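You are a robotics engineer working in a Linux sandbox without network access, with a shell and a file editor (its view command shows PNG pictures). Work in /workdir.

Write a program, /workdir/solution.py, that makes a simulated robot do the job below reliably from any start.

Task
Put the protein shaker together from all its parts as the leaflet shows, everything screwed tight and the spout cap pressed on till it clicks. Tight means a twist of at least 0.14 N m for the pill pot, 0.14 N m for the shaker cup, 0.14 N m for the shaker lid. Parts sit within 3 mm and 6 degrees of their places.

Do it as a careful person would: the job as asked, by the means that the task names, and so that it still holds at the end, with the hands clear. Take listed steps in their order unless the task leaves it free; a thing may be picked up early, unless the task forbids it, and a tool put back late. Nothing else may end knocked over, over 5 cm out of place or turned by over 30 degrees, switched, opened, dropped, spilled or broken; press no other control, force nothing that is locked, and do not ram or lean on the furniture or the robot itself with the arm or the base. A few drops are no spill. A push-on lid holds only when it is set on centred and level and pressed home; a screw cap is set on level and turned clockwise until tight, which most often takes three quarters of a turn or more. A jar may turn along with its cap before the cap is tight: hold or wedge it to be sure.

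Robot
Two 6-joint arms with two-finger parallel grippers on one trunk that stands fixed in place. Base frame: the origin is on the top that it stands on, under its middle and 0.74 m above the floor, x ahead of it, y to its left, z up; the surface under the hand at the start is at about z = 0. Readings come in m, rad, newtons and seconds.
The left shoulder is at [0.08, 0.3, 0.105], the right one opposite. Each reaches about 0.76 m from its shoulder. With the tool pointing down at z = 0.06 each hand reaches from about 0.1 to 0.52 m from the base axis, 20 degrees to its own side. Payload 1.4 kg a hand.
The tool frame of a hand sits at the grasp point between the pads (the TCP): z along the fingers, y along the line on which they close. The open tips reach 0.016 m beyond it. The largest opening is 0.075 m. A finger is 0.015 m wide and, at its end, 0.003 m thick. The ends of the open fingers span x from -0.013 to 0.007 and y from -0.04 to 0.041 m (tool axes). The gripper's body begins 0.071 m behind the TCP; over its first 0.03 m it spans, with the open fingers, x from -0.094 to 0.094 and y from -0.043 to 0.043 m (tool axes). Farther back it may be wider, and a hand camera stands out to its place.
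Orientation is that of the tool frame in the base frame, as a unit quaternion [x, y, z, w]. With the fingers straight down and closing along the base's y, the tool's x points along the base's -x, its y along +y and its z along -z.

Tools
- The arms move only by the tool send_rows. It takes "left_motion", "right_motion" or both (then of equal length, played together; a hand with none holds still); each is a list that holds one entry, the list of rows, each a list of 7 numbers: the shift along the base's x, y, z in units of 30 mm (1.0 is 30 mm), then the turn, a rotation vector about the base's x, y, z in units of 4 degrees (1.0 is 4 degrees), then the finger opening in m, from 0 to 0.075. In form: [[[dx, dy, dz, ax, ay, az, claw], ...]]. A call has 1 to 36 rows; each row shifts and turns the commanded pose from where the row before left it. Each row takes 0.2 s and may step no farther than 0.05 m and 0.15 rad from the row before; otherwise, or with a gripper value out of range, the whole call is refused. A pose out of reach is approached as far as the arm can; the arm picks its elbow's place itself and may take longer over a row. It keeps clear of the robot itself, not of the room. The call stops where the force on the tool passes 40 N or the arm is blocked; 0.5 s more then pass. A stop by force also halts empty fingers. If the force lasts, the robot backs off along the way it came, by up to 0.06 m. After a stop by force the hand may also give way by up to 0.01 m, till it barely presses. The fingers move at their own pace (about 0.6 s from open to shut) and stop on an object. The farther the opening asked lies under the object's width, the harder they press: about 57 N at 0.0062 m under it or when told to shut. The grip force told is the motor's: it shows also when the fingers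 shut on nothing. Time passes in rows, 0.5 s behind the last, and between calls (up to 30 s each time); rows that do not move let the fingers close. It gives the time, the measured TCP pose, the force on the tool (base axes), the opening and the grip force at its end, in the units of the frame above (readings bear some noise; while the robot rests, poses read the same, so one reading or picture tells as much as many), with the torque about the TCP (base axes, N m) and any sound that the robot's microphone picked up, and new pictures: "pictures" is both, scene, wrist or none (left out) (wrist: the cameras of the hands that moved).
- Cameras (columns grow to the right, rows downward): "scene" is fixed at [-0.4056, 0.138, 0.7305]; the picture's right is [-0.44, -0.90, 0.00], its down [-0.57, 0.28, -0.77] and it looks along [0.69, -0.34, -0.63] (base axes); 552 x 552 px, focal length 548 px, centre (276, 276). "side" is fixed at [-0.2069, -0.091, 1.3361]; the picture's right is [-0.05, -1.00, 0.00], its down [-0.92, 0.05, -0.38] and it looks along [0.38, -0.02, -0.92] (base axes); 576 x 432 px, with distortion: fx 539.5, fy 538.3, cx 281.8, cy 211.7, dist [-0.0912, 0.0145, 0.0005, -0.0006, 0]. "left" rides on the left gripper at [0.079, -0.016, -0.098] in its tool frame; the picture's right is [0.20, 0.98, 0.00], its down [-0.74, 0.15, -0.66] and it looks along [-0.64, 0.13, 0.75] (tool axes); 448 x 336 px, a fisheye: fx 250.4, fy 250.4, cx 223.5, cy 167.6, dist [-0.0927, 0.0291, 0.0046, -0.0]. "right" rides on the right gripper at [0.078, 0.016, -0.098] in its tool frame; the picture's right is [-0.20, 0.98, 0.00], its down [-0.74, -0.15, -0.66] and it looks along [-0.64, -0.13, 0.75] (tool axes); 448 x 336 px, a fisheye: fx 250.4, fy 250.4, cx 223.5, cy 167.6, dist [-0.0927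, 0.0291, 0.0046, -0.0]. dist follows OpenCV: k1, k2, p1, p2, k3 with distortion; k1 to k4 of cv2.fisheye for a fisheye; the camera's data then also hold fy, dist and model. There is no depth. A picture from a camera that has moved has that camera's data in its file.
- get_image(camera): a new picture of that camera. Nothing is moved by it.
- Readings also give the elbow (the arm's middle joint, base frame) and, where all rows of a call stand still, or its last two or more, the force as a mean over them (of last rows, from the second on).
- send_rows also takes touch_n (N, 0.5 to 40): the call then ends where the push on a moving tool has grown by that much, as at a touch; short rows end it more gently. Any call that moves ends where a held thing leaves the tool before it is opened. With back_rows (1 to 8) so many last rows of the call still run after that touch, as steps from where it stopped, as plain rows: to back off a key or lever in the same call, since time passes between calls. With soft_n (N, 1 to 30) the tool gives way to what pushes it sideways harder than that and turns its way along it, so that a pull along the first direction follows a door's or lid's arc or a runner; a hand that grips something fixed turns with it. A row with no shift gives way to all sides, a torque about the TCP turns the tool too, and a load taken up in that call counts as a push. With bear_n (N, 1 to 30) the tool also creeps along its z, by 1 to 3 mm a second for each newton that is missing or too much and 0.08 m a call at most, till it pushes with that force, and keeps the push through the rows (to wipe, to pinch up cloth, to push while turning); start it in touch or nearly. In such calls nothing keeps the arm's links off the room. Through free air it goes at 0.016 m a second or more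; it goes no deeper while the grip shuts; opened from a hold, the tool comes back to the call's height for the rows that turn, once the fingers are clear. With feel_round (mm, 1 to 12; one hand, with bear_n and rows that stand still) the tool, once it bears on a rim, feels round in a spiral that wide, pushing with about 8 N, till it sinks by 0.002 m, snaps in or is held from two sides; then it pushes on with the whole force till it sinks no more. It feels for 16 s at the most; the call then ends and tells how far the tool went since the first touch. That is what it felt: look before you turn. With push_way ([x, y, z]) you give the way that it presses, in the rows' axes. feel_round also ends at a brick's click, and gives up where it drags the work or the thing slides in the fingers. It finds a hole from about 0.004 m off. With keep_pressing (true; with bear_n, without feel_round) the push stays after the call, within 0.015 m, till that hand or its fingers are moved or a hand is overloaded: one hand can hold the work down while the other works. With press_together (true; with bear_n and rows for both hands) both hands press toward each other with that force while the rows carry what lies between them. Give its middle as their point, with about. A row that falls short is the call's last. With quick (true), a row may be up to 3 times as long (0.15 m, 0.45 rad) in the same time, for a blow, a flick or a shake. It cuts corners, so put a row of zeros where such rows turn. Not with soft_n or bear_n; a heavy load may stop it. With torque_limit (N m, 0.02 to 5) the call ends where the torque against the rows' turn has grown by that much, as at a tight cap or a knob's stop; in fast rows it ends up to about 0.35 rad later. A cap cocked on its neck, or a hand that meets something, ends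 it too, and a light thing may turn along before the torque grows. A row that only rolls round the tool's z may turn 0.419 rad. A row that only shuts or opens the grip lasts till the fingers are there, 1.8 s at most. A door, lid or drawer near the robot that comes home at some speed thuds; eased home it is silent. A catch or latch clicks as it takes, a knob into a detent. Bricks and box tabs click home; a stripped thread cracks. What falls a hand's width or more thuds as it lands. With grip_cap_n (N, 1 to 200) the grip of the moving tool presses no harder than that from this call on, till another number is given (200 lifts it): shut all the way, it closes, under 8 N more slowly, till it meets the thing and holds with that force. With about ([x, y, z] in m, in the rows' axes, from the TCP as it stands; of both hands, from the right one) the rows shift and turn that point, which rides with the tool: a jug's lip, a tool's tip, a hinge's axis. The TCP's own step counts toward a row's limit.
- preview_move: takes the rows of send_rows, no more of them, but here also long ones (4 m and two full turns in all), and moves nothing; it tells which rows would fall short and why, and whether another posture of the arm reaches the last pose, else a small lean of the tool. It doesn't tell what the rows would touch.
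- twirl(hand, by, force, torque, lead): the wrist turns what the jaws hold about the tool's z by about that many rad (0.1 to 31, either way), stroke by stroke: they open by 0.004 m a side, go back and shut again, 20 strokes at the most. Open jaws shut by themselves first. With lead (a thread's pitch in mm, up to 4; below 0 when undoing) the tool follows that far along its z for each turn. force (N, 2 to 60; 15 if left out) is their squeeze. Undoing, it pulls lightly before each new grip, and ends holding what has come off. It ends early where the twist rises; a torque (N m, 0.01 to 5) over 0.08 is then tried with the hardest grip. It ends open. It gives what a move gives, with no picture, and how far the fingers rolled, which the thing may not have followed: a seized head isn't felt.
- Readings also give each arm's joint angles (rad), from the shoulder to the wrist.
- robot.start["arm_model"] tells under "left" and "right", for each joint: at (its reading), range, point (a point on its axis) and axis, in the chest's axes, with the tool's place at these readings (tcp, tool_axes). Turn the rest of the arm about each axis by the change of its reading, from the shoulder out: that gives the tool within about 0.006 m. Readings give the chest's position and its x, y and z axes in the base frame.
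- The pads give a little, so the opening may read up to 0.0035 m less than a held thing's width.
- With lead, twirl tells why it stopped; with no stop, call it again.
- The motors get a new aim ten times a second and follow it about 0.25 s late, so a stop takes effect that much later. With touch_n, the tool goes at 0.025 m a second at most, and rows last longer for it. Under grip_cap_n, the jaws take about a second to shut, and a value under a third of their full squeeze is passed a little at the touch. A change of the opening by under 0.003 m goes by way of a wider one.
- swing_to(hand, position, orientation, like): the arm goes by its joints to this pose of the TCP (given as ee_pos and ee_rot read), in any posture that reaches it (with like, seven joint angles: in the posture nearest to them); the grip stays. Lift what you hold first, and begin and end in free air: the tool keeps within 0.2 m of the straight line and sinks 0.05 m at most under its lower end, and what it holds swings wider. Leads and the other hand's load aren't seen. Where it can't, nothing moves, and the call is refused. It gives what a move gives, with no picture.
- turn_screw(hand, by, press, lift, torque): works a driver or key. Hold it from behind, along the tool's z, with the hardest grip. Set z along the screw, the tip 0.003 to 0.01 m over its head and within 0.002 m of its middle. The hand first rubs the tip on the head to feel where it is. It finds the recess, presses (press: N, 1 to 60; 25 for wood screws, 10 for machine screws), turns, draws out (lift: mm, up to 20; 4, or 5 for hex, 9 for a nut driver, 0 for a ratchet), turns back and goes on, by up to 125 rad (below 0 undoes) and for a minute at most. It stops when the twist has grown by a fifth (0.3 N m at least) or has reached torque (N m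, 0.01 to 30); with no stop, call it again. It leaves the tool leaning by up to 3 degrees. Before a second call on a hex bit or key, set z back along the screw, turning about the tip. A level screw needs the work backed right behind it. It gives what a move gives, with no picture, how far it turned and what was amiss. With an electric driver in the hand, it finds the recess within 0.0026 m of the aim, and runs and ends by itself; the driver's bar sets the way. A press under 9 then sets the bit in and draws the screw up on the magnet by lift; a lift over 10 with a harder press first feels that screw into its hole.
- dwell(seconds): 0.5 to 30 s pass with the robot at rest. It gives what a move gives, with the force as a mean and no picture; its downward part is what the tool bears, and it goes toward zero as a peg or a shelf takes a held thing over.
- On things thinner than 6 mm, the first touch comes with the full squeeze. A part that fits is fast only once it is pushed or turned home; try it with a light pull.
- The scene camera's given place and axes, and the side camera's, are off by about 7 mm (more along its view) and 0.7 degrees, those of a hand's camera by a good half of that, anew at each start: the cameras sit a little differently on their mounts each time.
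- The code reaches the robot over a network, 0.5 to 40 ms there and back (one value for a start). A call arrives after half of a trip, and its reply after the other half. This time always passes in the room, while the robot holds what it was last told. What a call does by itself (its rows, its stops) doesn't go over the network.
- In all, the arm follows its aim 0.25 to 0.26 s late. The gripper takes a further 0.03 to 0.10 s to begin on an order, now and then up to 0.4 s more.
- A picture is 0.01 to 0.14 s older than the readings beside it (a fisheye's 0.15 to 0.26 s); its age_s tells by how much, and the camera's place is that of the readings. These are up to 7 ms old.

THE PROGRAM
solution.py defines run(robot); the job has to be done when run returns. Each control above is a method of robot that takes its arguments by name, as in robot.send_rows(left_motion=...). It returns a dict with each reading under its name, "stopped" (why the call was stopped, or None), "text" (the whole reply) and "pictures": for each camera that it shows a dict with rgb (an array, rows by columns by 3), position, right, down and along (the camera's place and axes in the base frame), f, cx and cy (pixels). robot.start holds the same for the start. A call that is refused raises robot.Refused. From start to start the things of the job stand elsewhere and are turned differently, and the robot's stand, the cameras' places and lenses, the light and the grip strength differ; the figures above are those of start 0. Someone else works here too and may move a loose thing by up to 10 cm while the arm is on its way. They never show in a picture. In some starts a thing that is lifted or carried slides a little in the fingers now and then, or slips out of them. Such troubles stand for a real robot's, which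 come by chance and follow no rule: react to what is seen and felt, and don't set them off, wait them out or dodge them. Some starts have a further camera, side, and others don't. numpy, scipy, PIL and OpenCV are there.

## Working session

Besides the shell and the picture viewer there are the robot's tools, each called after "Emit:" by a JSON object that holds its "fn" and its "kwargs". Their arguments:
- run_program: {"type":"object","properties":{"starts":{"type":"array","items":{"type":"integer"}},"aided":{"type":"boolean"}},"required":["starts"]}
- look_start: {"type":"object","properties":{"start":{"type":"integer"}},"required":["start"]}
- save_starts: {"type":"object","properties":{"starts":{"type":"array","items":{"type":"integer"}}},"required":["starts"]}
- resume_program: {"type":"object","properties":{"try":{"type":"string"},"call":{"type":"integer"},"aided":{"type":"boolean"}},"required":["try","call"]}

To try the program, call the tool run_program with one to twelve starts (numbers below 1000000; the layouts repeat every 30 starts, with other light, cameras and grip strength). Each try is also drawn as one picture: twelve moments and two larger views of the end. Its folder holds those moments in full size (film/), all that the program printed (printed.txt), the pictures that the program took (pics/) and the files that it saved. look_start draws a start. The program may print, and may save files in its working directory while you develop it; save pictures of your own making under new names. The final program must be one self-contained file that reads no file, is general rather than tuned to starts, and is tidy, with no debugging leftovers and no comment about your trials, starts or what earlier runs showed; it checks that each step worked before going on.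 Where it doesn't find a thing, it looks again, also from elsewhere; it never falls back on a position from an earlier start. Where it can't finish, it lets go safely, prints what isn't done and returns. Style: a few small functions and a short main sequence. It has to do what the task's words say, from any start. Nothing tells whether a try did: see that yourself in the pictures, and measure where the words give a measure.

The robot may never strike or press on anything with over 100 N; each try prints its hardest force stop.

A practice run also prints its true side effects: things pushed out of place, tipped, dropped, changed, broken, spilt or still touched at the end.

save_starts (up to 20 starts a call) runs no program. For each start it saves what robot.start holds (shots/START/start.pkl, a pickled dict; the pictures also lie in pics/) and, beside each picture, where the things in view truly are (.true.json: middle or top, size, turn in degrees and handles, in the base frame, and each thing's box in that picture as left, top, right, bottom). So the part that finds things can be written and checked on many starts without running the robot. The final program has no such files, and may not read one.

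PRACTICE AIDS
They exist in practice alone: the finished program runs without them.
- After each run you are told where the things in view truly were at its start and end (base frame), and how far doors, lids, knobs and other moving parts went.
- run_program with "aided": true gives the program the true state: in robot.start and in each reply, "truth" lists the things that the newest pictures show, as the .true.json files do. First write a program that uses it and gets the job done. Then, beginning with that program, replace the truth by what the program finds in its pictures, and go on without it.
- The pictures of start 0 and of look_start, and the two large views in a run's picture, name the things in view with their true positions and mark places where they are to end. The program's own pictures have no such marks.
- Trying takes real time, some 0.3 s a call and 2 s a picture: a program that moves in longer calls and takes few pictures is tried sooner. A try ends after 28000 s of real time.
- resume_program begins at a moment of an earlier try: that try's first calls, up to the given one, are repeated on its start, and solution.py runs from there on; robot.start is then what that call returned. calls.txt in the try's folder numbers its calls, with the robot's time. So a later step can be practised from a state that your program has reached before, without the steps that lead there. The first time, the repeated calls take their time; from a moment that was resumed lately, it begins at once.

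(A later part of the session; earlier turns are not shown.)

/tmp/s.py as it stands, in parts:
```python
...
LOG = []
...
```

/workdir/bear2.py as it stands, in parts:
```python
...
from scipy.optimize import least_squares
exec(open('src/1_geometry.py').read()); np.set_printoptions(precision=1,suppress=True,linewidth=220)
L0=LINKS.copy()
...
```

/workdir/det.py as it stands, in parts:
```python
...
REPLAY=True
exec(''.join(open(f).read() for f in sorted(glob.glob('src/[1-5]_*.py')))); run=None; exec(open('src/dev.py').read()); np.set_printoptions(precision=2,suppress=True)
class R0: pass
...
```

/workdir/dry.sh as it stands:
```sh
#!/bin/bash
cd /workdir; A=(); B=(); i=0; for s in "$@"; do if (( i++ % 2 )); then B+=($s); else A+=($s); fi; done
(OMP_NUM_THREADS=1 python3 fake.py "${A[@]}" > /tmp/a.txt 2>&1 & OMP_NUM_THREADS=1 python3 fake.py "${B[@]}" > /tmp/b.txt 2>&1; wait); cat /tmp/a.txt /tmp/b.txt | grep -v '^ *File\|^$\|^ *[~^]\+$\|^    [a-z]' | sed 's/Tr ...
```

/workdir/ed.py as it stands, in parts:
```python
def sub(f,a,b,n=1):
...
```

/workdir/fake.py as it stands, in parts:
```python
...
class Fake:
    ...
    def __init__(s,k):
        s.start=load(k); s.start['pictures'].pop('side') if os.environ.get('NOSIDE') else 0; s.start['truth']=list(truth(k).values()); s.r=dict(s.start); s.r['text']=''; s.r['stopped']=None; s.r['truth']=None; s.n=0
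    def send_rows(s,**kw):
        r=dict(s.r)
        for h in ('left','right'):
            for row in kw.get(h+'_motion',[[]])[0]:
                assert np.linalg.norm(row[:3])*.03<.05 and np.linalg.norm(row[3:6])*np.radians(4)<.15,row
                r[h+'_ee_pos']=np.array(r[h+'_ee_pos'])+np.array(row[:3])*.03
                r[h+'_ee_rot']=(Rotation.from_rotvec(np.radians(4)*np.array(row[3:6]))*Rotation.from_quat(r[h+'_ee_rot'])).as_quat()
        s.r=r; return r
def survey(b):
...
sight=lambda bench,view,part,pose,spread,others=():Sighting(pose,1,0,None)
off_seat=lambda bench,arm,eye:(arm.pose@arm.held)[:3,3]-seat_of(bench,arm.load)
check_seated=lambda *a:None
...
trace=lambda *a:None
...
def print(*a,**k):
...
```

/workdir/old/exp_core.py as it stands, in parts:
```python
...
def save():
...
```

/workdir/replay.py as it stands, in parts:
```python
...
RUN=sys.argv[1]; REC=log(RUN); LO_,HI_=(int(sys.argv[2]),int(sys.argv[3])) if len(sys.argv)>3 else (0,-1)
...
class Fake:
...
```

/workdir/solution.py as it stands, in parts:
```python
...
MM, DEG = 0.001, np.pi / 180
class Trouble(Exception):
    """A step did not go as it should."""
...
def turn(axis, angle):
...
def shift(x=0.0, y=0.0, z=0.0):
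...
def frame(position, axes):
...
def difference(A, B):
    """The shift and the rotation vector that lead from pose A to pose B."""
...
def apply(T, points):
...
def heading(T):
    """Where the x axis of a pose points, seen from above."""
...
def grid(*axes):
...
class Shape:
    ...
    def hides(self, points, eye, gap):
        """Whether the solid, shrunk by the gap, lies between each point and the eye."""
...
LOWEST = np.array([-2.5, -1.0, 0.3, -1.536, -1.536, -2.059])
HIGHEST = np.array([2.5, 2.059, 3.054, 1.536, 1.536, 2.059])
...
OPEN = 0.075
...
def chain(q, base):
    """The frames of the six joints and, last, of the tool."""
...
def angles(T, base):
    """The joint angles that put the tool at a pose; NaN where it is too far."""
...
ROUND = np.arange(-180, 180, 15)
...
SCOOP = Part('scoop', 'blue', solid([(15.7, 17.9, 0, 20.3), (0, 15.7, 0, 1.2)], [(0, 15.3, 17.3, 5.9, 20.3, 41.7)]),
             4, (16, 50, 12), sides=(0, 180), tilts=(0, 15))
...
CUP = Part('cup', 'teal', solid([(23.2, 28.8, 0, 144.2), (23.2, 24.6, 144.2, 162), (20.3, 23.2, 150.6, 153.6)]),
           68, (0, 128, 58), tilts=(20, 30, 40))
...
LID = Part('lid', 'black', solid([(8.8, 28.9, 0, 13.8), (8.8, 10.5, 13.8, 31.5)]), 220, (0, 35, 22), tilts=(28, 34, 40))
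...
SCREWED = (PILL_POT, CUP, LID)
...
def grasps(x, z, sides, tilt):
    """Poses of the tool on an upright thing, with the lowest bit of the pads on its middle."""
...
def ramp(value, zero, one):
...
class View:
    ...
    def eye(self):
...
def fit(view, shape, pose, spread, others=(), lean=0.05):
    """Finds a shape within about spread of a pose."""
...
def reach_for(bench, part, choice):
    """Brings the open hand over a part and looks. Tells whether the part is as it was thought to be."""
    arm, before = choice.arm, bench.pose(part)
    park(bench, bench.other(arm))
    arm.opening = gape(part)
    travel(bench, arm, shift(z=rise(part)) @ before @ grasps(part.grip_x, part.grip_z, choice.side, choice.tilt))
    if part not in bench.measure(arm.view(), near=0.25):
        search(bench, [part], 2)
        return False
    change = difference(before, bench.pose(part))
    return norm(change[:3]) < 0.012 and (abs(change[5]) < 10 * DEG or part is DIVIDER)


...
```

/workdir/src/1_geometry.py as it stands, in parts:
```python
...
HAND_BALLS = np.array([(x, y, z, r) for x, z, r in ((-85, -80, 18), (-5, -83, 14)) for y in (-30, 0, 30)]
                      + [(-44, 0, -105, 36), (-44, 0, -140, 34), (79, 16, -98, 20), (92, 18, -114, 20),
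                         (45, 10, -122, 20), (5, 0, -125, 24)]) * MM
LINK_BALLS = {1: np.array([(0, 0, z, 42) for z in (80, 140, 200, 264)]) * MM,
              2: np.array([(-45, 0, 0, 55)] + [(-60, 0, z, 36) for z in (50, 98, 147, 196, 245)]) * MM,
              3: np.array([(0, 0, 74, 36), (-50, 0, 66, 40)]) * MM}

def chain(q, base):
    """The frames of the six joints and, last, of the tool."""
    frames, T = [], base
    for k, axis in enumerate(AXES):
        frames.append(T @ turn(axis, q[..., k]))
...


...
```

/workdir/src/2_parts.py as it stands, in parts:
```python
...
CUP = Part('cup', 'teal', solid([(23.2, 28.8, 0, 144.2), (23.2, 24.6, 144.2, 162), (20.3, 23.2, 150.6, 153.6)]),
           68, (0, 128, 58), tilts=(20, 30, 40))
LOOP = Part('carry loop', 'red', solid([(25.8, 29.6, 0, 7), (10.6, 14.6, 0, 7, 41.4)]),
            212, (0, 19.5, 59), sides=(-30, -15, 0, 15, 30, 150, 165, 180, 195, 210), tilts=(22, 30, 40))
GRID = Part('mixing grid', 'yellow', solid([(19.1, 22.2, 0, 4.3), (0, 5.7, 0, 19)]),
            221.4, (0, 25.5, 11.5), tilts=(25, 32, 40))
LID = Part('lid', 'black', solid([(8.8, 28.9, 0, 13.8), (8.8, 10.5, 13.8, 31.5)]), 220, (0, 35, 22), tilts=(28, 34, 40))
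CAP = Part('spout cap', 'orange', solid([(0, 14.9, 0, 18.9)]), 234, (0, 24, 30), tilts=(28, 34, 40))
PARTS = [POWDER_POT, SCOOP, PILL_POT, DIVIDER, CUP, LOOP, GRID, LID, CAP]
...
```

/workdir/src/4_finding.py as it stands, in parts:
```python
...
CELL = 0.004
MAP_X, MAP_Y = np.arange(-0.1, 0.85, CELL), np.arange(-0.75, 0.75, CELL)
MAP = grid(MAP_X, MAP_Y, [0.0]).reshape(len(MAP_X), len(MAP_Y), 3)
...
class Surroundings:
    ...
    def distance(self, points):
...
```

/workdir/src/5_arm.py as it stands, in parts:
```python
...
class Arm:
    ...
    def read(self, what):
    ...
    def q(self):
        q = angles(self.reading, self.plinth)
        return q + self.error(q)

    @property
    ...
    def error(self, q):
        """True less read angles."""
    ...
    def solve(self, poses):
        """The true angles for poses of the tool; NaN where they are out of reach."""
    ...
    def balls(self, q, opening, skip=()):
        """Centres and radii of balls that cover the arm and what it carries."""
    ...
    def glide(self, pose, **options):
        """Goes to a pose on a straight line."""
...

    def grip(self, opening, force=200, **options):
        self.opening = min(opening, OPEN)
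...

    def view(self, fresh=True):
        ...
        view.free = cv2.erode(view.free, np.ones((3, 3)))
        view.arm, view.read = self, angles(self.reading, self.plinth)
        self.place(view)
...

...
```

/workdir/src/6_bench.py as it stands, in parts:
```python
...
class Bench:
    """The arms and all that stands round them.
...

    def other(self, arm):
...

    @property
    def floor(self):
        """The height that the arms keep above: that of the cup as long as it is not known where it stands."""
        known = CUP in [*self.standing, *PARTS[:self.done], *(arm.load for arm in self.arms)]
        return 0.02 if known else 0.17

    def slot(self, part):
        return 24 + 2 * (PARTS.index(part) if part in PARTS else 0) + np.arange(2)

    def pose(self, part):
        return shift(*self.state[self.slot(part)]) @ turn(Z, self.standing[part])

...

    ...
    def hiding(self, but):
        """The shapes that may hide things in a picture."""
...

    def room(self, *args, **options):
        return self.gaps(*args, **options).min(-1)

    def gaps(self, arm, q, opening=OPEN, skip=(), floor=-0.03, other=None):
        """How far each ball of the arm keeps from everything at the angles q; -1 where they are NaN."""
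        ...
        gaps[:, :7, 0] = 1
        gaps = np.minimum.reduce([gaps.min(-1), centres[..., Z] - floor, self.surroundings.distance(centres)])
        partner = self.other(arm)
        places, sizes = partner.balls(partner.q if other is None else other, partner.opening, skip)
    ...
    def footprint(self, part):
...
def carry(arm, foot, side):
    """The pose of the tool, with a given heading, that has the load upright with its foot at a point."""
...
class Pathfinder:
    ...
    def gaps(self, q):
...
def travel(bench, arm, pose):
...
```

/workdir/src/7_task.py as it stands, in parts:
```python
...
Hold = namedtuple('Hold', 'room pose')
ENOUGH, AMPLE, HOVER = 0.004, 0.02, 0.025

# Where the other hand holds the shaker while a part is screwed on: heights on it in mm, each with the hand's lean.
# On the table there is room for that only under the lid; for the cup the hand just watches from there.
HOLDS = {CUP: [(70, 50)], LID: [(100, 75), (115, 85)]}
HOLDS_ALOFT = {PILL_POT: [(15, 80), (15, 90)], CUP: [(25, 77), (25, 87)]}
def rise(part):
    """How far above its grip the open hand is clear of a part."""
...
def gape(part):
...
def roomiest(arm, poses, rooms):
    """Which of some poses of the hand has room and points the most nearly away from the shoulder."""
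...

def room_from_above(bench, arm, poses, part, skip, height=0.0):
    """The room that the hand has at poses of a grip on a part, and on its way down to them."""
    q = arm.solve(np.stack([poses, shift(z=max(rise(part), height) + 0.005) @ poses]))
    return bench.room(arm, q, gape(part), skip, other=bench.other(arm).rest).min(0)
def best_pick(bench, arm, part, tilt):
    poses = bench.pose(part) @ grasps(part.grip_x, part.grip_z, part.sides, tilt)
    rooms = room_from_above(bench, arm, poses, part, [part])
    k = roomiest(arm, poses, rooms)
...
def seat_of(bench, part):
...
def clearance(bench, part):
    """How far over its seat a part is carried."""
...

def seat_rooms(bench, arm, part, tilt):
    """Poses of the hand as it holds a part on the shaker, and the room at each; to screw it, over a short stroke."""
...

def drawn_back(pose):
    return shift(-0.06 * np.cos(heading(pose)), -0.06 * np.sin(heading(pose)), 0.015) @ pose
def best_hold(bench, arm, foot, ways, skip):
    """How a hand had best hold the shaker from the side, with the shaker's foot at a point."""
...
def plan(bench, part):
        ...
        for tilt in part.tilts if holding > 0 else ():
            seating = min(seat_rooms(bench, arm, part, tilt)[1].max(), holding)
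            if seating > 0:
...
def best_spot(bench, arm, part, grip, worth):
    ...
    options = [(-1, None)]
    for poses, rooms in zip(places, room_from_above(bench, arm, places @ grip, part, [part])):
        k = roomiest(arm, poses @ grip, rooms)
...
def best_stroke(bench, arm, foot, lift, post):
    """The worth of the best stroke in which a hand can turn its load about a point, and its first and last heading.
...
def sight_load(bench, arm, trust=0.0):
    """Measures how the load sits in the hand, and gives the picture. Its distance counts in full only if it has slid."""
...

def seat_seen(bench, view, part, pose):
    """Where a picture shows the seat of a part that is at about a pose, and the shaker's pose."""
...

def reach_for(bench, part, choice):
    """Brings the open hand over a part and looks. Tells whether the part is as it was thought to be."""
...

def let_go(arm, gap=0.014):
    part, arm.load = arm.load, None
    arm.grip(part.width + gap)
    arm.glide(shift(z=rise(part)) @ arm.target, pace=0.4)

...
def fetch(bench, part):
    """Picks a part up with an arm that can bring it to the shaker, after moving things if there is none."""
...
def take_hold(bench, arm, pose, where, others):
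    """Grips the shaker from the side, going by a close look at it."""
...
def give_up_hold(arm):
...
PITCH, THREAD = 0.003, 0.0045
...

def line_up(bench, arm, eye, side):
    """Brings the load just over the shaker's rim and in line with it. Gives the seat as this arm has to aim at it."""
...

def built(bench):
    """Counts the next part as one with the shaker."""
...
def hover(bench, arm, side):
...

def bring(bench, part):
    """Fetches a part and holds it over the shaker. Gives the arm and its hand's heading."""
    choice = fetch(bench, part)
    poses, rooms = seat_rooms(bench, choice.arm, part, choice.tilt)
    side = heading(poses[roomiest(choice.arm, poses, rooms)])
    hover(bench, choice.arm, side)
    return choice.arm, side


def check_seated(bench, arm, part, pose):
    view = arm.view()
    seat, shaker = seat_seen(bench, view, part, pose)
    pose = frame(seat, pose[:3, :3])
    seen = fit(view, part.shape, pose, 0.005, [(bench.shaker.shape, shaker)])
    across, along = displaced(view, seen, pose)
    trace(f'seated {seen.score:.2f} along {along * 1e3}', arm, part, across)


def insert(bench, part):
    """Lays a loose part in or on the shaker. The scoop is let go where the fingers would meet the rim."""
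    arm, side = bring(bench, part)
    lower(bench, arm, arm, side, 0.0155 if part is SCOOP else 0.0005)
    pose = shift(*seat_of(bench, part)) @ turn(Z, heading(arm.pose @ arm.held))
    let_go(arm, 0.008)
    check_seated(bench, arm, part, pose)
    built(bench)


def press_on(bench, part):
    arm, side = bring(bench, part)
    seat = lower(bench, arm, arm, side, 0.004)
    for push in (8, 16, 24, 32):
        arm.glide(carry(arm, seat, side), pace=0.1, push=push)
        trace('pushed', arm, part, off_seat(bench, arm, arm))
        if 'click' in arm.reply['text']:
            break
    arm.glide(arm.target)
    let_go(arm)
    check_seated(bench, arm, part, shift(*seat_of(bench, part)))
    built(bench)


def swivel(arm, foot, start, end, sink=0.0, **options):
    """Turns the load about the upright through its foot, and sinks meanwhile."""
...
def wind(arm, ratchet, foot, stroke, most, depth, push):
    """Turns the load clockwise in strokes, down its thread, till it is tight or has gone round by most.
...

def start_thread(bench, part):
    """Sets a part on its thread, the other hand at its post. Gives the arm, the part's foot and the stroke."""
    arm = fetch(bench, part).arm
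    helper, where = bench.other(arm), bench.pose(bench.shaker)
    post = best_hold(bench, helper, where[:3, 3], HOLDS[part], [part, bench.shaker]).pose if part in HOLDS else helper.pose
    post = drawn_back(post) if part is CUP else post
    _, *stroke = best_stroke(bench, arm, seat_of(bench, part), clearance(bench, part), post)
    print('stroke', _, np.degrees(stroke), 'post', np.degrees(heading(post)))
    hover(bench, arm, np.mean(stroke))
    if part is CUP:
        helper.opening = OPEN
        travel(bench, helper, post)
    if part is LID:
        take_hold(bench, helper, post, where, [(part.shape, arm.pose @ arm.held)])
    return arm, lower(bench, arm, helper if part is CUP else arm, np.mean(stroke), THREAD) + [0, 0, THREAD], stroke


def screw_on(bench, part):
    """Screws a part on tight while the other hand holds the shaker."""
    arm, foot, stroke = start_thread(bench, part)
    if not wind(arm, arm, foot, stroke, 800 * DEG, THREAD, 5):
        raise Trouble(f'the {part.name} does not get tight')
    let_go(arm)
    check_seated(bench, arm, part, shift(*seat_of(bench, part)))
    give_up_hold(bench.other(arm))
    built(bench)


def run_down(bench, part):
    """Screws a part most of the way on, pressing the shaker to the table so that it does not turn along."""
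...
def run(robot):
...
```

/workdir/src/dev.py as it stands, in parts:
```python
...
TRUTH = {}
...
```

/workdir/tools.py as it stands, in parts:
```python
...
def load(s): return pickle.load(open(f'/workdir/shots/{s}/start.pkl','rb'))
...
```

```bash
cd /workdir
cat > t.py <<'E'
from ed import sub
# readings from joints, trimming
sub('5_arm.py','''    @property
    def reading(self):
        return frame(self.read('ee_pos'), Rotation.from_quat(self.read('ee_rot')).as_matrix())
''','''    @property
    def joints(self):
        """The angles as read."""
        a = np.delete(self.read('joint angles'), 2) - [0, 0, 0, 0, np.pi / 2, 0]
        return a * [-self.side, 1, 1, 1, -self.side, -self.side]

    @property
    def reading(self):
        return chain(self.joints, self.plinth)[-1]
''')
sub('5_arm.py','''        q = angles(self.reading, self.plinth)
        return q + self.error(q)
''','''        return self.joints + self.error(self.joints)
''')
sub('5_arm.py','''        view.arm, view.read = self, angles(self.reading, self.plinth)''','''        view.arm, view.read = self, self.joints''')
sub('5_arm.py','''    def grip(self, opening''','''    def home_in(self, pose, axes=(1, 1, 1), pace=0.3):
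        """Glides to a pose, and makes up along some axes for what the readings say the load is still off."""
        self.glide(pose, pace=pace)
        for _ in range(5):
            miss = ((pose - self.pose) @ (np.eye(4) if self.load is None else self.held))[:3, 3] * axes
            if norm(miss * [1, 1, 0.4]) < 0.0004:
                break
            self.aim = shift(*-0.8 * miss) @ self.aim
            self.glide(pose, rest=0)

    def grip(self, opening''')
sub('6_bench.py','''    def room(self, *args, **options):
        return self.gaps(*args, **options).min(-1)
''','''    def room(self, arm, q, *args, **options):
        """How far the arm keeps from everything, and its joints from their stops."""
        slack = np.minimum(q - LOWEST, HIGHEST - q).min(-1) - 0.06
        return np.fmin(self.gaps(arm, q, *args, **options).min(-1), 0.15 * slack)
''')
s=open('src/7_task.py').read()
def cut(s,a,b,new):
    i=s.index(a); j=s.index(b,i); return s[:i]+new+s[j:]
s=cut(s,'def seat_rooms(','def drawn_back','''def seat_rooms(bench, arm, part, grip):
    """Poses of the hand as it holds a part on the shaker, and the room at each; to screw it, over a short stroke."""
    poses = shift(*seat_of(bench, part)) @ turn(Z, ROUND * DEG) @ grip
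    rooms = room_from_above(bench, arm, poses, part, [part, bench.shaker], clearance(bench, part))
    return poses, np.min([np.roll(rooms, k) for k in range(-2, 3)], 0) if part in SCREWED else rooms


''')
s=s.replace("seating = min(seat_rooms(bench, arm, part, tilt)[1].max(), holding)","seating = min(seat_rooms(bench, arm, part, grasps(0, part.grip_z, 0, tilt))[1].max(), holding)")
s=s.replace("""# On the table there is room for that only under the lid; for the cup the hand just watches from there.
HOLDS = {CUP: [(70, 50)], LID: [(100, 75), (115, 85)]}""","""# On the table there is room for that only under the lid.
HOLDS = {LID: [(100, 75), (115, 85)]}""")
s=cut(s,'def seat_seen(','def reach_for','''def point_seen(view, seen, height):
    """A point on the axis of a thing that was seen, and how unsure it is."""
    point = apply(seen.pose, np.array([0, 0, height]))
    ray, lever = point - view.eye, height - seen.height
    J = np.c_[np.eye(3), [0, -lever, 0], [lever, 0, 0]]
    return point, J @ seen.doubt @ J.T + np.outer(ray, ray) * 0.012**2 + np.eye(3) * (0.001 * norm(ray))**2


def off_seat(bench, part, pose, seat, views):
    """How far a part is off its seat, and how unsure that is, from the pictures that show it and the shaker.

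    The pose and the seat are first guesses."""
    guess, others = pose[:3, 3] - seat, bench.hiding([bench.shaker])
    weight, total = np.eye(3) / 0.01**2, np.zeros(3)
    for view in views:
        shaker = fit(view, bench.shaker.shape, bench.pose(bench.shaker), 0.012, others + [(part.shape, pose)], lean=0.02)
        if shaker.score > 0.2:
            axis, doubt = point_seen(view, shaker, part.seat + guess[Z])
            there = frame(axis + guess * [1, 1, 0], pose[:3, :3])
            seen = fit(view, part.shape, there, 0.006, others + [(bench.shaker.shape, shaker.pose)], lean=0.02)
            if seen.score > 0.2:
                foot, more = point_seen(view, seen, 0)
                weight, total = weight + inv(doubt + more), total + inv(doubt + more) @ (foot - there[:3, 3])
                note_eye(view, shaker, seen, guess + foot - there[:3, 3])
    return guess + inv(weight) @ total, inv(weight)


def watch(bench, eye, point):
    """Puts a hand where its camera sees a point from another side than that of the other hand, which will come down."""
    arm = bench.other(eye)
    side, tilt, far = grid(ROUND * DEG, np.array([10, 22, 34, 46]) * DEG, [0.19, 0.23, 0.28, 0.35, 0.45]).T
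    cameras = turn(Z, side) @ turn(Y, np.pi - tilt) @ frame(np.zeros(3), eye.mount[:3, :3]) @ shift(z=-far)
    q, rays = eye.solve(shift(*point) @ cameras @ inv(eye.mount)), cameras[:, :3, Z]
    lowest = arm.solve(shift(z=-clearance(bench, arm.load)) @ arm.pose)
    room = np.min([bench.room(eye, q, other=other) for other in (arm.q, np.where(np.isnan(lowest), arm.q, lowest))], 0)
    centres, radii = arm.balls(arm.q, arm.load.width, [arm.load])
    centres = centres - point - [0, 0, HOVER - 0.005]
    along = np.clip(rays @ centres.T, -far[:, None], 0)
    clear = (norm(centres - along[..., None] * rays[:, None], axis=-1) - radii).min(1)
    for shape, pose in bench.hiding([bench.shaker]):
        clear[shape.hides(apply(inv(pose), point - far[:, None] * rays), apply(inv(pose), point), -0.015)] = -1
    own = point - (arm.pose @ arm.mount)[:3, 3]
    worth = norm(np.cross(rays, own / norm(own)), axis=1) / far * ramp(clear, -0.015, 0.015) + 0.1
    k = np.argmax(worth * ramp(room, 0.008, 0.025))
    print('watch', np.degrees([side[k], tilt[k]]), far[k], 'worth %.1f room %.3f clear %.3f' % (worth[k], room[k], clear[k]))
    if room[k] > 0.008:
        eye.opening = OPEN
        travel(bench, eye, chain(q[k], eye.base)[-1])


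''')
s=cut(s,'def line_up(','def built(','''def measure_seat(bench, arm, seat):
    """The seat as an arm has to aim its load at it, and how far the load is off, by the cameras of both hands."""
    views = sight_load(bench, arm), bench.other(arm).view()
    pose = arm.pose @ arm.held
    off, doubt = off_seat(bench, arm.load, pose, seat, views)
    trace(f'sd {np.sqrt(np.diag(doubt)) * 1e3}', arm, arm.load, off)
    if np.trace(doubt) > 0.01**2:
        raise Trouble(f'the {arm.load.name} is not seen over the shaker')
    return pose[:3, 3] - off, off


def line_up(bench, arm, side, rim):
    """Brings the load in line with the shaker and just over its rim. Gives the seat."""
    seat = seat_of(bench, arm.load)
    for height in (0.02, 0.008, 0.003, 0.003, 0.003, 0.003):
        arm.home_in(carry(arm, seat + [0, 0, rim + height], side))
        seat, off = measure_seat(bench, arm, seat)
        if height < 0.005 and norm(off[:2]) < 0.0006:
            break
    return seat


def lower(bench, arm, side, height):
    """Lines the load up and lowers it to a height over its seat; again if it is seen to catch on the rim."""
    rim = bench.shaker.height - arm.load.seat
    watch(bench, bench.other(arm), seat_of(bench, arm.load) + [0, 0, rim])
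    for _ in range(3):
        seat, past = line_up(bench, arm, side, rim), max(rim - 0.005, height)
        for level in (rim + 0.001, past):
            arm.home_in(carry(arm, seat + [0, 0, level], side), (1, 1, 0), pace=0.1)
        _, off = measure_seat(bench, arm, seat)
        if off[Z] < past + 0.0025 and (arm.pose @ arm.held)[Z, Z] > np.cos(4 * DEG):
            arm.home_in(carry(arm, seat + [0, 0, height], side), (1, 1, 0), pace=0.1)
            trace('lowered', arm, arm.load, np.array([0, 0, height]))
            return seat
        arm.glide(shift(z=0.02) @ arm.target, pace=0.3)
    raise Trouble(f'the {arm.load.name} does not go on')


''')
s=cut(s,'def bring(','def swivel(','''def bring(bench, part):
    """Fetches a part and holds it over the shaker. Gives the arm and its hand's heading."""
    arm = fetch(bench, part).arm
    poses, rooms = seat_rooms(bench, arm, part, inv(arm.held))
    side = heading(poses[roomiest(arm, poses, rooms)])
    hover(bench, arm, side)
    return arm, side


def check_seated(bench, part, turned=0.0):
    seat = seat_of(bench, part)
    off, doubt = off_seat(bench, part, shift(*seat) @ turn(Z, turned), seat, [arm.view() for arm in bench.arms])
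    trace(f'seated sd {np.sqrt(np.diag(doubt)) * 1e3}', bench.arms[0], part, off)


def insert(bench, part):
    """Lays a loose part in or on the shaker. The scoop is let go where the fingers would meet the rim."""
    arm, side = bring(bench, part)
    lower(bench, arm, side, 0.015 if part is SCOOP else 0)
    turned = heading(arm.pose @ arm.held)
    let_go(arm, 0.008)
    check_seated(bench, part, turned)
    built(bench)


def press_on(bench, part):
    arm, side = bring(bench, part)
    seat = lower(bench, arm, side, 0.004)
    for push in (8, 16, 24, 32):
        arm.glide(carry(arm, seat, side), pace=0.1, push=push)
        clicked = 'click' in arm.reply['text']
        measure_seat(bench, arm, seat)
        if clicked:
            break
    arm.glide(arm.target)
    let_go(arm)
    check_seated(bench, part)
    built(bench)


''')
s=cut(s,'def start_thread(','def run_down(','''def start_thread(bench, part):
    """Sets a part on its thread, and has the other hand hold the shaker if it can. Gives the arm, the foot and the stroke."""
    arm = fetch(bench, part).arm
    helper, where = bench.other(arm), bench.pose(bench.shaker)
    post = best_hold(bench, helper, where[:3, 3], HOLDS[part], [part, bench.shaker]).pose if part in HOLDS else helper.pose
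    _, *stroke = best_stroke(bench, arm, seat_of(bench, part), clearance(bench, part), post)
    print('stroke', _, np.degrees(stroke), 'post', np.degrees(heading(post)))
    hover(bench, arm, np.mean(stroke))
    seat = lower(bench, arm, np.mean(stroke), THREAD)
    if part in HOLDS:
        take_hold(bench, helper, post, where, [(part.shape, arm.pose @ arm.held)])
    else:
        travel(bench, helper, post)
    return arm, seat + [0, 0, THREAD], stroke


def screw_on(bench, part):
    """Screws a part on tight while the other hand holds the shaker."""
    arm, foot, stroke = start_thread(bench, part)
    if not wind(arm, arm, foot, stroke, 800 * DEG, THREAD, 5):
        raise Trouble(f'the {part.name} does not get tight')
    let_go(arm)
    give_up_hold(bench.other(arm))
    check_seated(bench, part)
    built(bench)


''')
open('src/7_task.py','w').write(s)
open('src/dev.py','a').write('''def note_eye(view, shaker, seen, off):
    if VERBOSE: print(f'        {view.arm.name[0]} eye s {shaker.score:.2f} {seen.score:.2f}', off * 1e3)
VERBOSE = True
''')
sub('/workdir/fake.py',"        s.r=r; return r","""            sd=1 if h=='left' else -1; q=angles(frame(np.array(r[h+'_ee_pos']),Rotation.from_quat(r[h+'_ee_rot']).as_matrix()),shift(0.06,0.3*sd,0.1053))
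            r[h+'_joint angles']=[-sd*q[0],q[1],0,q[2],q[3],-sd*q[4]+np.pi/2,-sd*q[5]]
        s.r=r; return r""")
sub('/workdir/fake.py',"off_seat=lambda bench,arm,eye:(arm.pose@arm.held)[:3,3]-seat_of(bench,arm.load)","off_seat=lambda bench,part,pose,seat,views:(pose[:3,3]-seat,np.zeros((3,3)))")
sub('/workdir/fake.py',"s.r=dict(s.start);","s.r=dict(s.start); s.r['text']='';")
E
python3 t.py && ./build.sh src/dev.py && python3 - <<'E'
from tools import *
REPLAY=True
exec(open('solution.py').read())
D=[]
for k in range(30):
    r=load(k)
    for h,sd in (('left',1),('right',-1)):
        j=r[h+'_joint angles']; q=np.array([-sd*j[0],j[1],j[3],j[4],-sd*(j[5]-np.pi/2),-sd*j[6]])
        D.append(difference(chain(q,shift(0.06,0.3*sd,0.1053))[-1],frame(np.array(r[h+'_ee_pos']),Rotation.from_quat(r[h+'_ee_rot']).as_matrix())))
print(np.abs(D).max(0)*1e3)
E
time ./dry.sh 0 4 3 17 | cut -c1-1500
```

```text
[0.4 0.9 0.7 3.  3.8 3. ]
start 0: scoop l0 2; watch [90. 46.] 0.28 worth 3.6 room 0.032 clear 0.042; pill pot l15 18; stroke 0.06 [  22.3 -127.7] post -20.0; watch [30. 46.] 0.23 worth 3.7 room 0.027 clear 0.011; aloft 0.005 [270.   0.  95.] 75.008 [ -95. -115.]; site 0.296 [210. -30.]; divider r15 18; watch [-90.  46.] 0.28 worth 3.4 room 0.032 clear 0.022; cup r40 17; stroke 0.05 [116.  16.] post -0.0; watch [-90.  46.] 0.23 worth 4.0 room 0.035 clear 0.120; aloft 0.054 [210. -30.  80.] -85.556 [95.9 25.9]; site 0.231 [150.  30.]; carry loop r40 17; watch [-90.  34.] 0.23 worth 3.5 room 0.008 clear 0.025; mixing grid l40 18; watch [75. 46.] 0.23 worth 3.6 room 0.029 clear 0.017; lid r40 4; stroke 0.044 [119.7  49.7] post -101.576; watch [-180.   10.] 0.19 worth 4.6 room -1.000 clear 0.011; spout cap l40 18; watch [75. 46.] 0.23 worth 3.6 room 0.028 clear 0.018; calls 238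 cpu 16; 
start 3: scoop r0 20; watch [-90.  46.] 0.28 worth 3.6 room 0.033 clear 0.042; pill pot r0 19; stroke 0.06 [136.1 -13.9] post 10.0; watch [-105.   46.] 0.35 worth 2.8 room 0.065 clear 0.026; aloft 0.013 [ 300. -150.   95.] -41.928 [ 12. -88.]; site 0.256 [150.   0.]; divider l15 18; watch [105.  46.] 0.28 worth 3.0 room 0.043 clear 0.022; cup l40 17; stroke 0.048 [ -43.3 -133.3] post -20.0; watch [135.  46.] 0.23 worth 3.9 room 0.025 clear 0.120; aloft 0.054 [180.   0.  80.] 98.199 [ -33.2 -103.2]; site 0.234 [150. -30.]; carry loop r40 17; watch [-105.   46.] 0.23 worth 2.6 room 0.039 clear 0.029; mixing grid l40 18; watch [60. 46.] 0.23 worth 4.1 room 0.030 clear 0.016; lid l40 4; stroke 0.044 [ -49.7 -119.7] post 101.576; watch [60. 46.] 0.23 worth 3.8 room 0.033 clear 0.026; spout cap l40 18; watch [60. 46.] 0.23 worth 4.1 room 0.029 clear 0.016; calls 216 cpu 18; 
start 4: scoop r15 18; watch [-60.  46.] 0.28 worth 3.6 room 0.026 clear 0.042; pill pot r15 18; stroke 0.06 [105.6 -44.4] post 20.0; watch [-45.  46.] 0.23 worth 3.9 room 0.031 clear 0.013; aloft 0.003 [ 270. -150.   95.] -64.983 [125.5 105.5]; site 0.235 [150.   0.]; divider r15 18; watch [-105.   46.] 0.28 worth 3.1 room 0.042 clear 0.022; cup r40 17; stroke 0.048 [133.3  43.3] post 20.0; watch [-120.   46.] 0.23 worth 3.8 room 0.040 clear 0.121; aloft 0.054 [180.   0.  80.] -98.199 [103.2  33.2]; site 0.196 [150.   0.]; carry loop r40 17; watch [-105.   46.] 0.23 worth 2.6 room 0.019 clear 0.028; mixing grid l40 18; watch [75. 46.] 0.23 worth 3.8 room 0.033 clear 0.017; lid r40 5; stroke 0.044 [113.3  43.3] post -103.311; watch [-105.   46.] 0.23 worth 2.8 room 0.013 clear 0.028; spout cap l40 18; watch [75. 46.] 0.23 worth 3.7 room 0.032 clear 0.018; calls 237 cpu 17; 
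start 17: scoop l0 20; watch [90. 46.] 0.23 worth 4.2 room 0.028 clear 0.039; pill pot l0 20; stroke 0.06 [ 77.6 -72.4] post -0.0; watch [90. 46.] 0.23 worth 3.7 room 0.037 clear 0.010; aloft 0.009 [300. 150.  95.] 61.928 [88.  8.]; site 0.208 [240. -30.]; divider l15 18; watch [90. 46.] 0.28 worth 3.4 room 0.042 clear 0.022; cup l40 17; stroke 0.054 [  -1.4 -121.4] post -0.0; watch [105.  46.] 0.23 worth 4.0 room 0.046 clear 0.121; aloft 0.053 [240.  30.  80.] 91.39 [-21.3 -91.3]; site 0.184 [240. -30.]; carry loop l40 17; watch [90. 46.] 0.23 worth 3.6 room 0.018 clear 0.023; mixing grid l40 18; watch [90. 46.] 0.23 worth 3.6 room 0.018 clear 0.017; lid l40 4; stroke 0.048 [ -16.4 -106.4] post 86.325; watch [90. 46.] 0.23 worth 3.7 room 0.012 clear 0.027; spout cap r40 18; watch [-60.  46.] 0.23 worth 4.3 room 0.026 clear 0.015; calls 207 cpu 14; 
real	0m34.678s
user	1m4.586s
sys	0m0.885s
```

```bash
cd /workdir && cat > t.py <<'E'
from ed import sub
sub('2_parts.py',"68, (0, 128, 58), tilts=(20, 30, 40))","68, (0, 128, 58), tilts=(20, 30, 40, 50))")
sub('2_parts.py',"tilts=(22, 30, 40))","tilts=(30, 38, 45))")
sub('2_parts.py',"tilts=(25, 32, 40))","tilts=(30, 38, 45))")
sub('2_parts.py',"(0, 35, 22), tilts=(28, 34, 40))","(0, 35, 22), tilts=(34, 40, 47))")
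sub('2_parts.py',"(0, 24, 30), tilts=(28, 34, 40))","(0, 24, 30), tilts=(34, 40, 47))")
sub('6_bench.py',"""        gaps = np.minimum.reduce([gaps.min(-1), centres[..., Z] - floor, self.surroundings.distance(centres)])
""","""        floor = np.where(np.arange(len(radii)) < BODY, max(floor, -0.004), floor)
        gaps = np.minimum.reduce([gaps.min(-1), centres[..., Z] - floor, self.surroundings.distance(centres)])
""")
sub('1_geometry.py',"""

def chain(q""","""BODY = len(HAND_BALLS) + sum(map(len, LINK_BALLS.values()))


def chain(q""")
sub('7_task.py',"0.004, 0.02, 0.025","0.004, 0.02, 0.02")
sub('7_task.py',"def room_from_above(bench, arm, poses, part, skip, height=0.0):","def room_from_above(bench, arm, poses, part, skip, height):")
sub('7_task.py',"shift(z=max(rise(part), height) + 0.005) @ poses","shift(z=height) @ poses")
sub('7_task.py',"room_from_above(bench, arm, poses, part, [part])","room_from_above(bench, arm, poses, part, [part], rise(part))")
sub('7_task.py',"room_from_above(bench, arm, places @ grip, part, [part])","room_from_above(bench, arm, places @ grip, part, [part], rise(part))")
sub('7_task.py',"""def let_go(arm, gap=0.014):
    part, arm.load = arm.load, None
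    arm.grip(part.width + gap)
    arm.glide(shift(z=rise(part)) @ arm.target, pace=0.4)""","""def let_go(arm, height, gap=0.014):
    part, arm.load = arm.load, None
    arm.grip(part.width + gap)
    arm.glide(shift(z=height) @ arm.target, pace=0.4)""")
sub('7_task.py',"""    let_go(arm)
    bench.measure""","""    let_go(arm, rise(part))
    bench.measure""")
sub('7_task.py',"let_go(arm, 0.008)","let_go(arm, clearance(bench, part), 0.008)")
sub('7_task.py',"    let_go(arm)\n","    let_go(arm, clearance(bench, part))\n",2)
sub('7_task.py',"np.array([10, 22, 34, 46]) * DEG","np.array([15, 30, 42, 55]) * DEG")
sub('7_task.py',"centres = centres - point - [0, 0, HOVER - 0.005]","centres = centres - point - [0, 0, HOVER - 0.003]")
sub('7_task.py',"for height in (0.02, 0.008, 0.003","for height in (0.016, 0.008, 0.003")
sub('7_task.py',"arm.glide(shift(z=0.02) @ arm.target, pace=0.3)","arm.glide(shift(z=HOVER) @ arm.target, pace=0.3)")
E
python3 t.py && ./build.sh src/dev.py && ./dry.sh 0 4 3 17 | sed 's/watch \[[^]]*\] [0-9.]* worth/w/g; s/clear [-0-9.]*//g'| cut -c1-1500
```

```text
start 0: scoop l0 2; w 3.7 room 0.030 ; pill pot r0 20; stroke 0.06 [123.4 -26.6] post -0.0; w 3.1 room 0.030 ; aloft 0.009 [ 300. -150.   95.] -61.928 [ -8. -88.]; site 0.302 [270.  60.]; divider r15 18; w 3.6 room 0.021 ; cup r30 19; stroke 0.048 [104.7  14.7] post 0.0; w 4.4 room 0.026 ; aloft 0.035 [240. -30.  60.] -71.39 [81.3 31.3]; site 0.235 [180.   0.]; carry loop r38 19; w 3.2 room 0.021 ; mixing grid l38 19; w 3.9 room 0.026 ; lid r47 18; stroke 0.046 [113.2  33.2] post -98.212; w 3.1 room 0.031 ; spout cap l40 19; w 3.9 room 0.031 ; calls 211 cpu 18; 
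start 3: scoop r0 20; w 3.0 room 0.029 ; pill pot r0 19; stroke 0.06 [136.1 -13.9] post 10.0; w 2.8 room 0.051 ; aloft 0.013 [ 300. -150.   95.] -41.928 [ 12. -88.]; site 0.272 [300.  30.]; divider l15 18; w 4.4 room 0.037 ; cup l30 19; stroke 0.052 [   6.6 -103.4] post -20.0; w 4.4 room 0.037 ; aloft 0.036 [270.  60.  60.] 59.744 [-23.8 -73.8]; site 0.237 [150. -30.]; carry loop r38 19; w 2.8 room 0.029 ; mixing grid l38 19; w 3.6 room 0.022 ; lid l40 5; stroke 0.044 [ -49.7 -119.7] post 101.577; w 3.9 room 0.024 ; spout cap l40 19; w 3.7 room 0.026 ; calls 217 cpu 20; 
start 4: scoop r15 18; w 3.6 room 0.026 ; pill pot r0 20; stroke 0.06 [105.6 -44.4] post 20.0; w 3.0 room 0.030 ; aloft 0.011 [ 300. -150.   95.] -61.928 [ -8. -88.]; site 0.254 [150.   0.]; divider l0 20; w 4.4 room 0.027 ; cup r30 19; stroke 0.046 [123.3  43.3] post 20.0; w 4.1 room 0.036 ; aloft 0.036 [180.   0.  60.] -38.199 [93.2 43.2]; site 0.198 [150.   0.]; carry loop r38 19; w 2.5 room 0.024 ; mixing grid l38 19; w 3.4 room 0.026 ; lid r40 13; stroke 0.044 [113.3  43.3] post -103.312; w 2.7 room 0.026 ; spout cap l40 19; w 3.8 room 0.023 ; calls 217 cpu 26; 
start 17: scoop l0 20; w 3.5 room 0.025 ; pill pot l0 20; stroke 0.06 [ 77.6 -72.4] post 0.0; w 3.1 room 0.029 ; aloft 0.009 [300. 150.  95.] 61.928 [88.  8.]; site 0.23 [210.  90.]; divider l0 20; w 2.9 room 0.041 ; cup l30 19; stroke 0.05 [  -4.5 -104.5] post -0.0; w 5.3 room 0.024 ; aloft 0.036 [270.  60.  60.] 69.744 [-23.8 -73.8]; site 0.197 [210. 120.]; carry loop r38 19; w 4.0 room 0.010 ; mixing grid l38 19; w 3.6 room 0.024 ; lid l47 6; stroke 0.046 [-10.2 -90.2] post 80.358; w 4.4 room 0.024 ; spout cap l40 19; w 3.7 room 0.025 ; calls 208 cpu 16; 
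```

Emit:
{"fn": "run_program", "kwargs": {"starts": [17], "aided": true}}

```text
start 17: the program ran to its end; ended at 181 s after 65 calls; force stops 0; side effects: none; picture: runs/025_start17/film.png
truly, at the start (base frame, m): powder pot middle [0.256, 0.309, 0.025], turned 6.0 degrees; powder scoop middle [0.206, 0.152, 0.022], turned 54.0 degrees; pill divider middle [0.467, 0.242, 0.012], turned 100.0 degrees; carry loop middle [0.148, 0.015, 0.004], turned 165.0 degrees; mixing grid middle [0.433, 0.314, 0.01], turned 85.0 degrees; pill pot middle [0.293, 0.515, 0.019], turned 97.0 degrees; shaker cup middle [0.391, 0.178, 0.081], turned 142.0 degrees; shaker lid middle [0.295, 0.13, 0.016], turned -35.0 degrees; spout cap middle [0.345, 0.003, 0.01], turned 88.0 degrees; pink day pod middle [0.408, -0.295, 0.014], turned -87.0 degrees; blue day pod middle [0.408, -0.225, 0.014], turned -84.0 degrees; purple day pod middle [0.326, -0.295, 0.014], turned -92.0 degrees; orange day pod middle [0.49, -0.26, 0.014], turned -95.0 degrees; green day pod middle [0.326, -0.225, 0.014], turned -93.0 degrees; yellow day pod middle [0.244, -0.295, 0.014], turned -88.0 degrees; red day pod middle [0.244, -0.225, 0.014], turned -86.0 degrees
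truly, at the end (base frame, m): powder pot middle [0.256, 0.309, 0.025], turned 6.0 degrees; powder scoop middle [0.206, 0.152, 0.022], turned 54.0 degrees; pill divider middle [0.467, 0.242, 0.012], turned 100.0 degrees; carry loop middle [0.148, 0.015, 0.004], turned 165.0 degrees; mixing grid middle [0.433, 0.314, 0.01], turned 85.0 degrees; pill pot middle [0.293, 0.515, 0.019], turned 97.0 degrees; shaker cup middle [0.391, 0.178, 0.081], turned 142.0 degrees; shaker lid middle [0.295, 0.13, 0.016], turned -35.0 degrees; spout cap middle [0.345, 0.003, 0.01], turned 88.0 degrees; yellow day pod middle [0.244, -0.295, 0.014], turned -88.0 degrees; purple day pod middle [0.326, -0.295, 0.014], turned -92.0 degrees; red day pod middle [0.244, -0.225, 0.014], turned -86.0 degrees; pill caddy middle [0.288, -0.5, 0.009], turned -90.0 degrees; caddy handle middle [0.414, -0.5, 0.032], turned -90.0 degrees; green day pod middle [0.326, -0.225, 0.014], turned -93.0 degrees; pink day pod middle [0.408, -0.295, 0.014], turned -87.0 degrees
== scoop
Traceback (most recent call last):
  File "solution.py", line 1569, in run
    try: _run(Spy(robot))
         ~~~~^^^^^^^^^^^^
  File "solution.py", line 1536, in run
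    step(bench, part)
    ~~~~^^^^^^^^^^^^^
  File "solution.py", line 1405, in insert
    arm, side = bring(bench, part)
                ~~~~~^^^^^^^^^^^^^
  File "solution.py", line 1390, in bring
    arm = fetch(bench, part).arm
          ~~~~~^^^^^^^^^^^^^
  File "solution.py", line 1313, in fetch
    raise Trouble(f'no way to bring the {part.name} to the shaker')
<run_path>.Trouble: no way to bring the scoop to the shaker

calls 66 cpu 29
```

```bash
cd /workdir && cat > why.py <<'E'
# python3 why.py RUN : replays, and at the end shows the map and why the current part can't be fetched
import sys
src=open('replay.py').read().split("IMS=[]")[0]
exec(src)
_B=Bench.__init__
def init(s,r):
    global B; B=s; _B(s,r)
Bench.__init__=init
VERBOSE=False
import io,contextlib
with contextlib.redirect_stdout(io.StringIO()):
    try: run(Fake())
    except Done: pass
exec(open('whylib.py').read())
show(B)
E
cat > whylib.py <<'E'
def blame(b,arm,q,opening,skip,**kw):
    g=b.gaps(arm,q[None],opening,skip,**kw)[0]; k=g.argmin()
    if g[k]==-1: return 'unreachable'
    c,r=arm.balls(q,opening,skip)
    return f'ball {k} at {c[k]*1e3} r{r[k]*1e3:.0f} gap {g[k]*1e3:.0f} surr {(b.surroundings.distance(c[k])-r[k])*1e3:.0f} slack {np.minimum(q-LOWEST,HIGHEST-q).min():.2f}'
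def show(b,part=None):
    S=b.surroundings; im=np.zeros(MAP.shape,np.uint8); im[S.table>0]=(0,60,0); im[S.bare>0]=(0,140,0)
    im[S.distance(MAP+[0,0,0.25])<0]+=np.uint8([100,0,0])
    im=cv2.resize(im[::-1,::-1],None,fx=2,fy=2,interpolation=0)
    px=lambda p:(int((MAP_Y[-1]-p[1])/CELL*2),int((MAP_X[-1]-p[0])/CELL*2))
    for p in b.standing:
        for x,y,_,r in b.footprint(p): cv2.circle(im,px((x,y)),int(r/CELL*2),(255,255,255),1)
        cv2.putText(im,p.name[:6],px(b.pose(p)[:2,3]),0,0.35,(255,255,0))
    for n,t in TRUTH.items(): cv2.circle(im,px(t['centre']),2,(255,0,255),-1)
    for a in b.arms:
        for c,r in zip(*a.balls(a.q,a.opening)): cv2.circle(im,px(c),int(r/CELL*2),(90,90,255),1)
    Image.fromarray(im).save('v/b.png')
    part=part or PARTS[b.done]
    print({p.name:(b.pose(p)[:2,3]*1e3).round() for p in b.standing})
    if part in b.standing:
      for arm in b.arms:
        for tilt in part.tilts:
            c=best_pick(b,arm,part,tilt); T=b.pose(part)@grasps(part.grip_x,part.grip_z,c.side,tilt)
            print(arm.name,round(tilt/DEG),'seat %.3f'%seat_rooms(b,arm,part,grasps(0,part.grip_z,0,tilt))[1].max(),'pick %.3f'%c.room,blame(b,arm,arm.solve(T),gape(part),[part],other=b.other(arm).rest))
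E
python3 why.py 025_start17
```

```text
{'spout cap': array([343.,   6.]), 'carry loop': array([158.,  16.]), 'lid': array([292., 135.]), 'pill pot': array([291., 523.]), 'shaker': array([252., 315.]), 'cup': array([389., 183.]), 'scoop': array([203., 157.]), 'mixing grid': array([431., 320.]), 'divider': array([470., 249.])}
left 0 seat 0.027 pick 0.031 ball 25 at [229.5 147.9  55. ] r11 gap 31 surr 146 slack 0.52
left 15 seat 0.046 pick 0.035 ball 24 at [223.8 146.8  41. ] r7 gap 35 surr 145 slack 0.60
right 0 seat -1.000 pick -1.000 unreachable
right 15 seat -1.000 pick -0.003 ball 24 at [223.8 146.8  41. ] r7 gap 35 surr 145 slack 0.29
```

View /workdir/v/b.png

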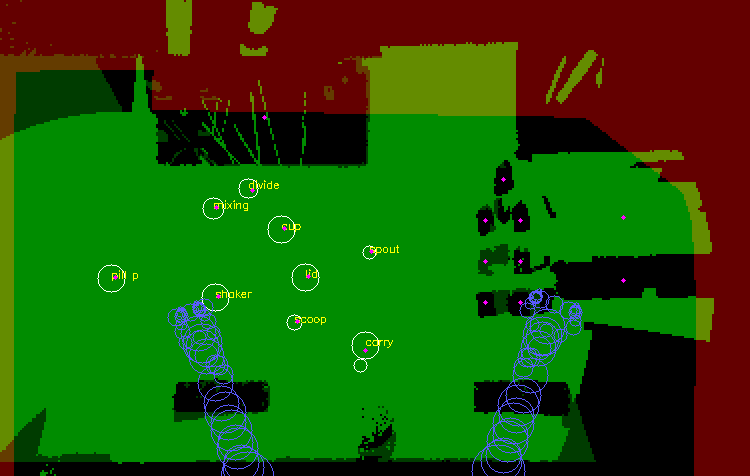

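```bash
cd /workdir && cat > t.py <<'E'
s=open('solution.py').read().replace("    change = difference(before, bench.pose(part))\n","    change = difference(before, bench.pose(part)); print(len(LOG),change[:3]*1e3,np.degrees(change[5]),np.degrees(heading(bench.pose(part))),choice.arm.name,np.degrees(choice.side))\n")
open('/tmp/s.py','w').write(s)
E
python3 t.py; python3 replay.py 025_start17 40 65 /tmp/s.py | head -12
```

```text
== scoop
39 [-0.3 -0.4  0. ] 86.9728090439157 96.5348479084651 left 0.0
41 [-0.1  0.   0. ] -40.47438045685922 56.06046745160587 left 180.0
43 [ 0.  -0.1  0. ] 92.42104187553105 148.4815093271369 left 180.0
45 [0.1 0.1 0. ] 94.18526203499735 -117.33322863786576 left 180.0
47 [ 0. -0.  0.] 150.63014165145927 33.2969130135935 left 0.0
49 [-0. -0.  0.] -102.58793946205562 -69.29102644846213 left 0.0
51 [ 0. -0.  0.] 121.58973157047538 52.29870512201325 left 0.0
Traceback (most recent call last):
  File "/tmp/s.py", line 1569, in run
    try: _run(Spy(robot))
         ~~~~^^^^^^^^^^^^
```

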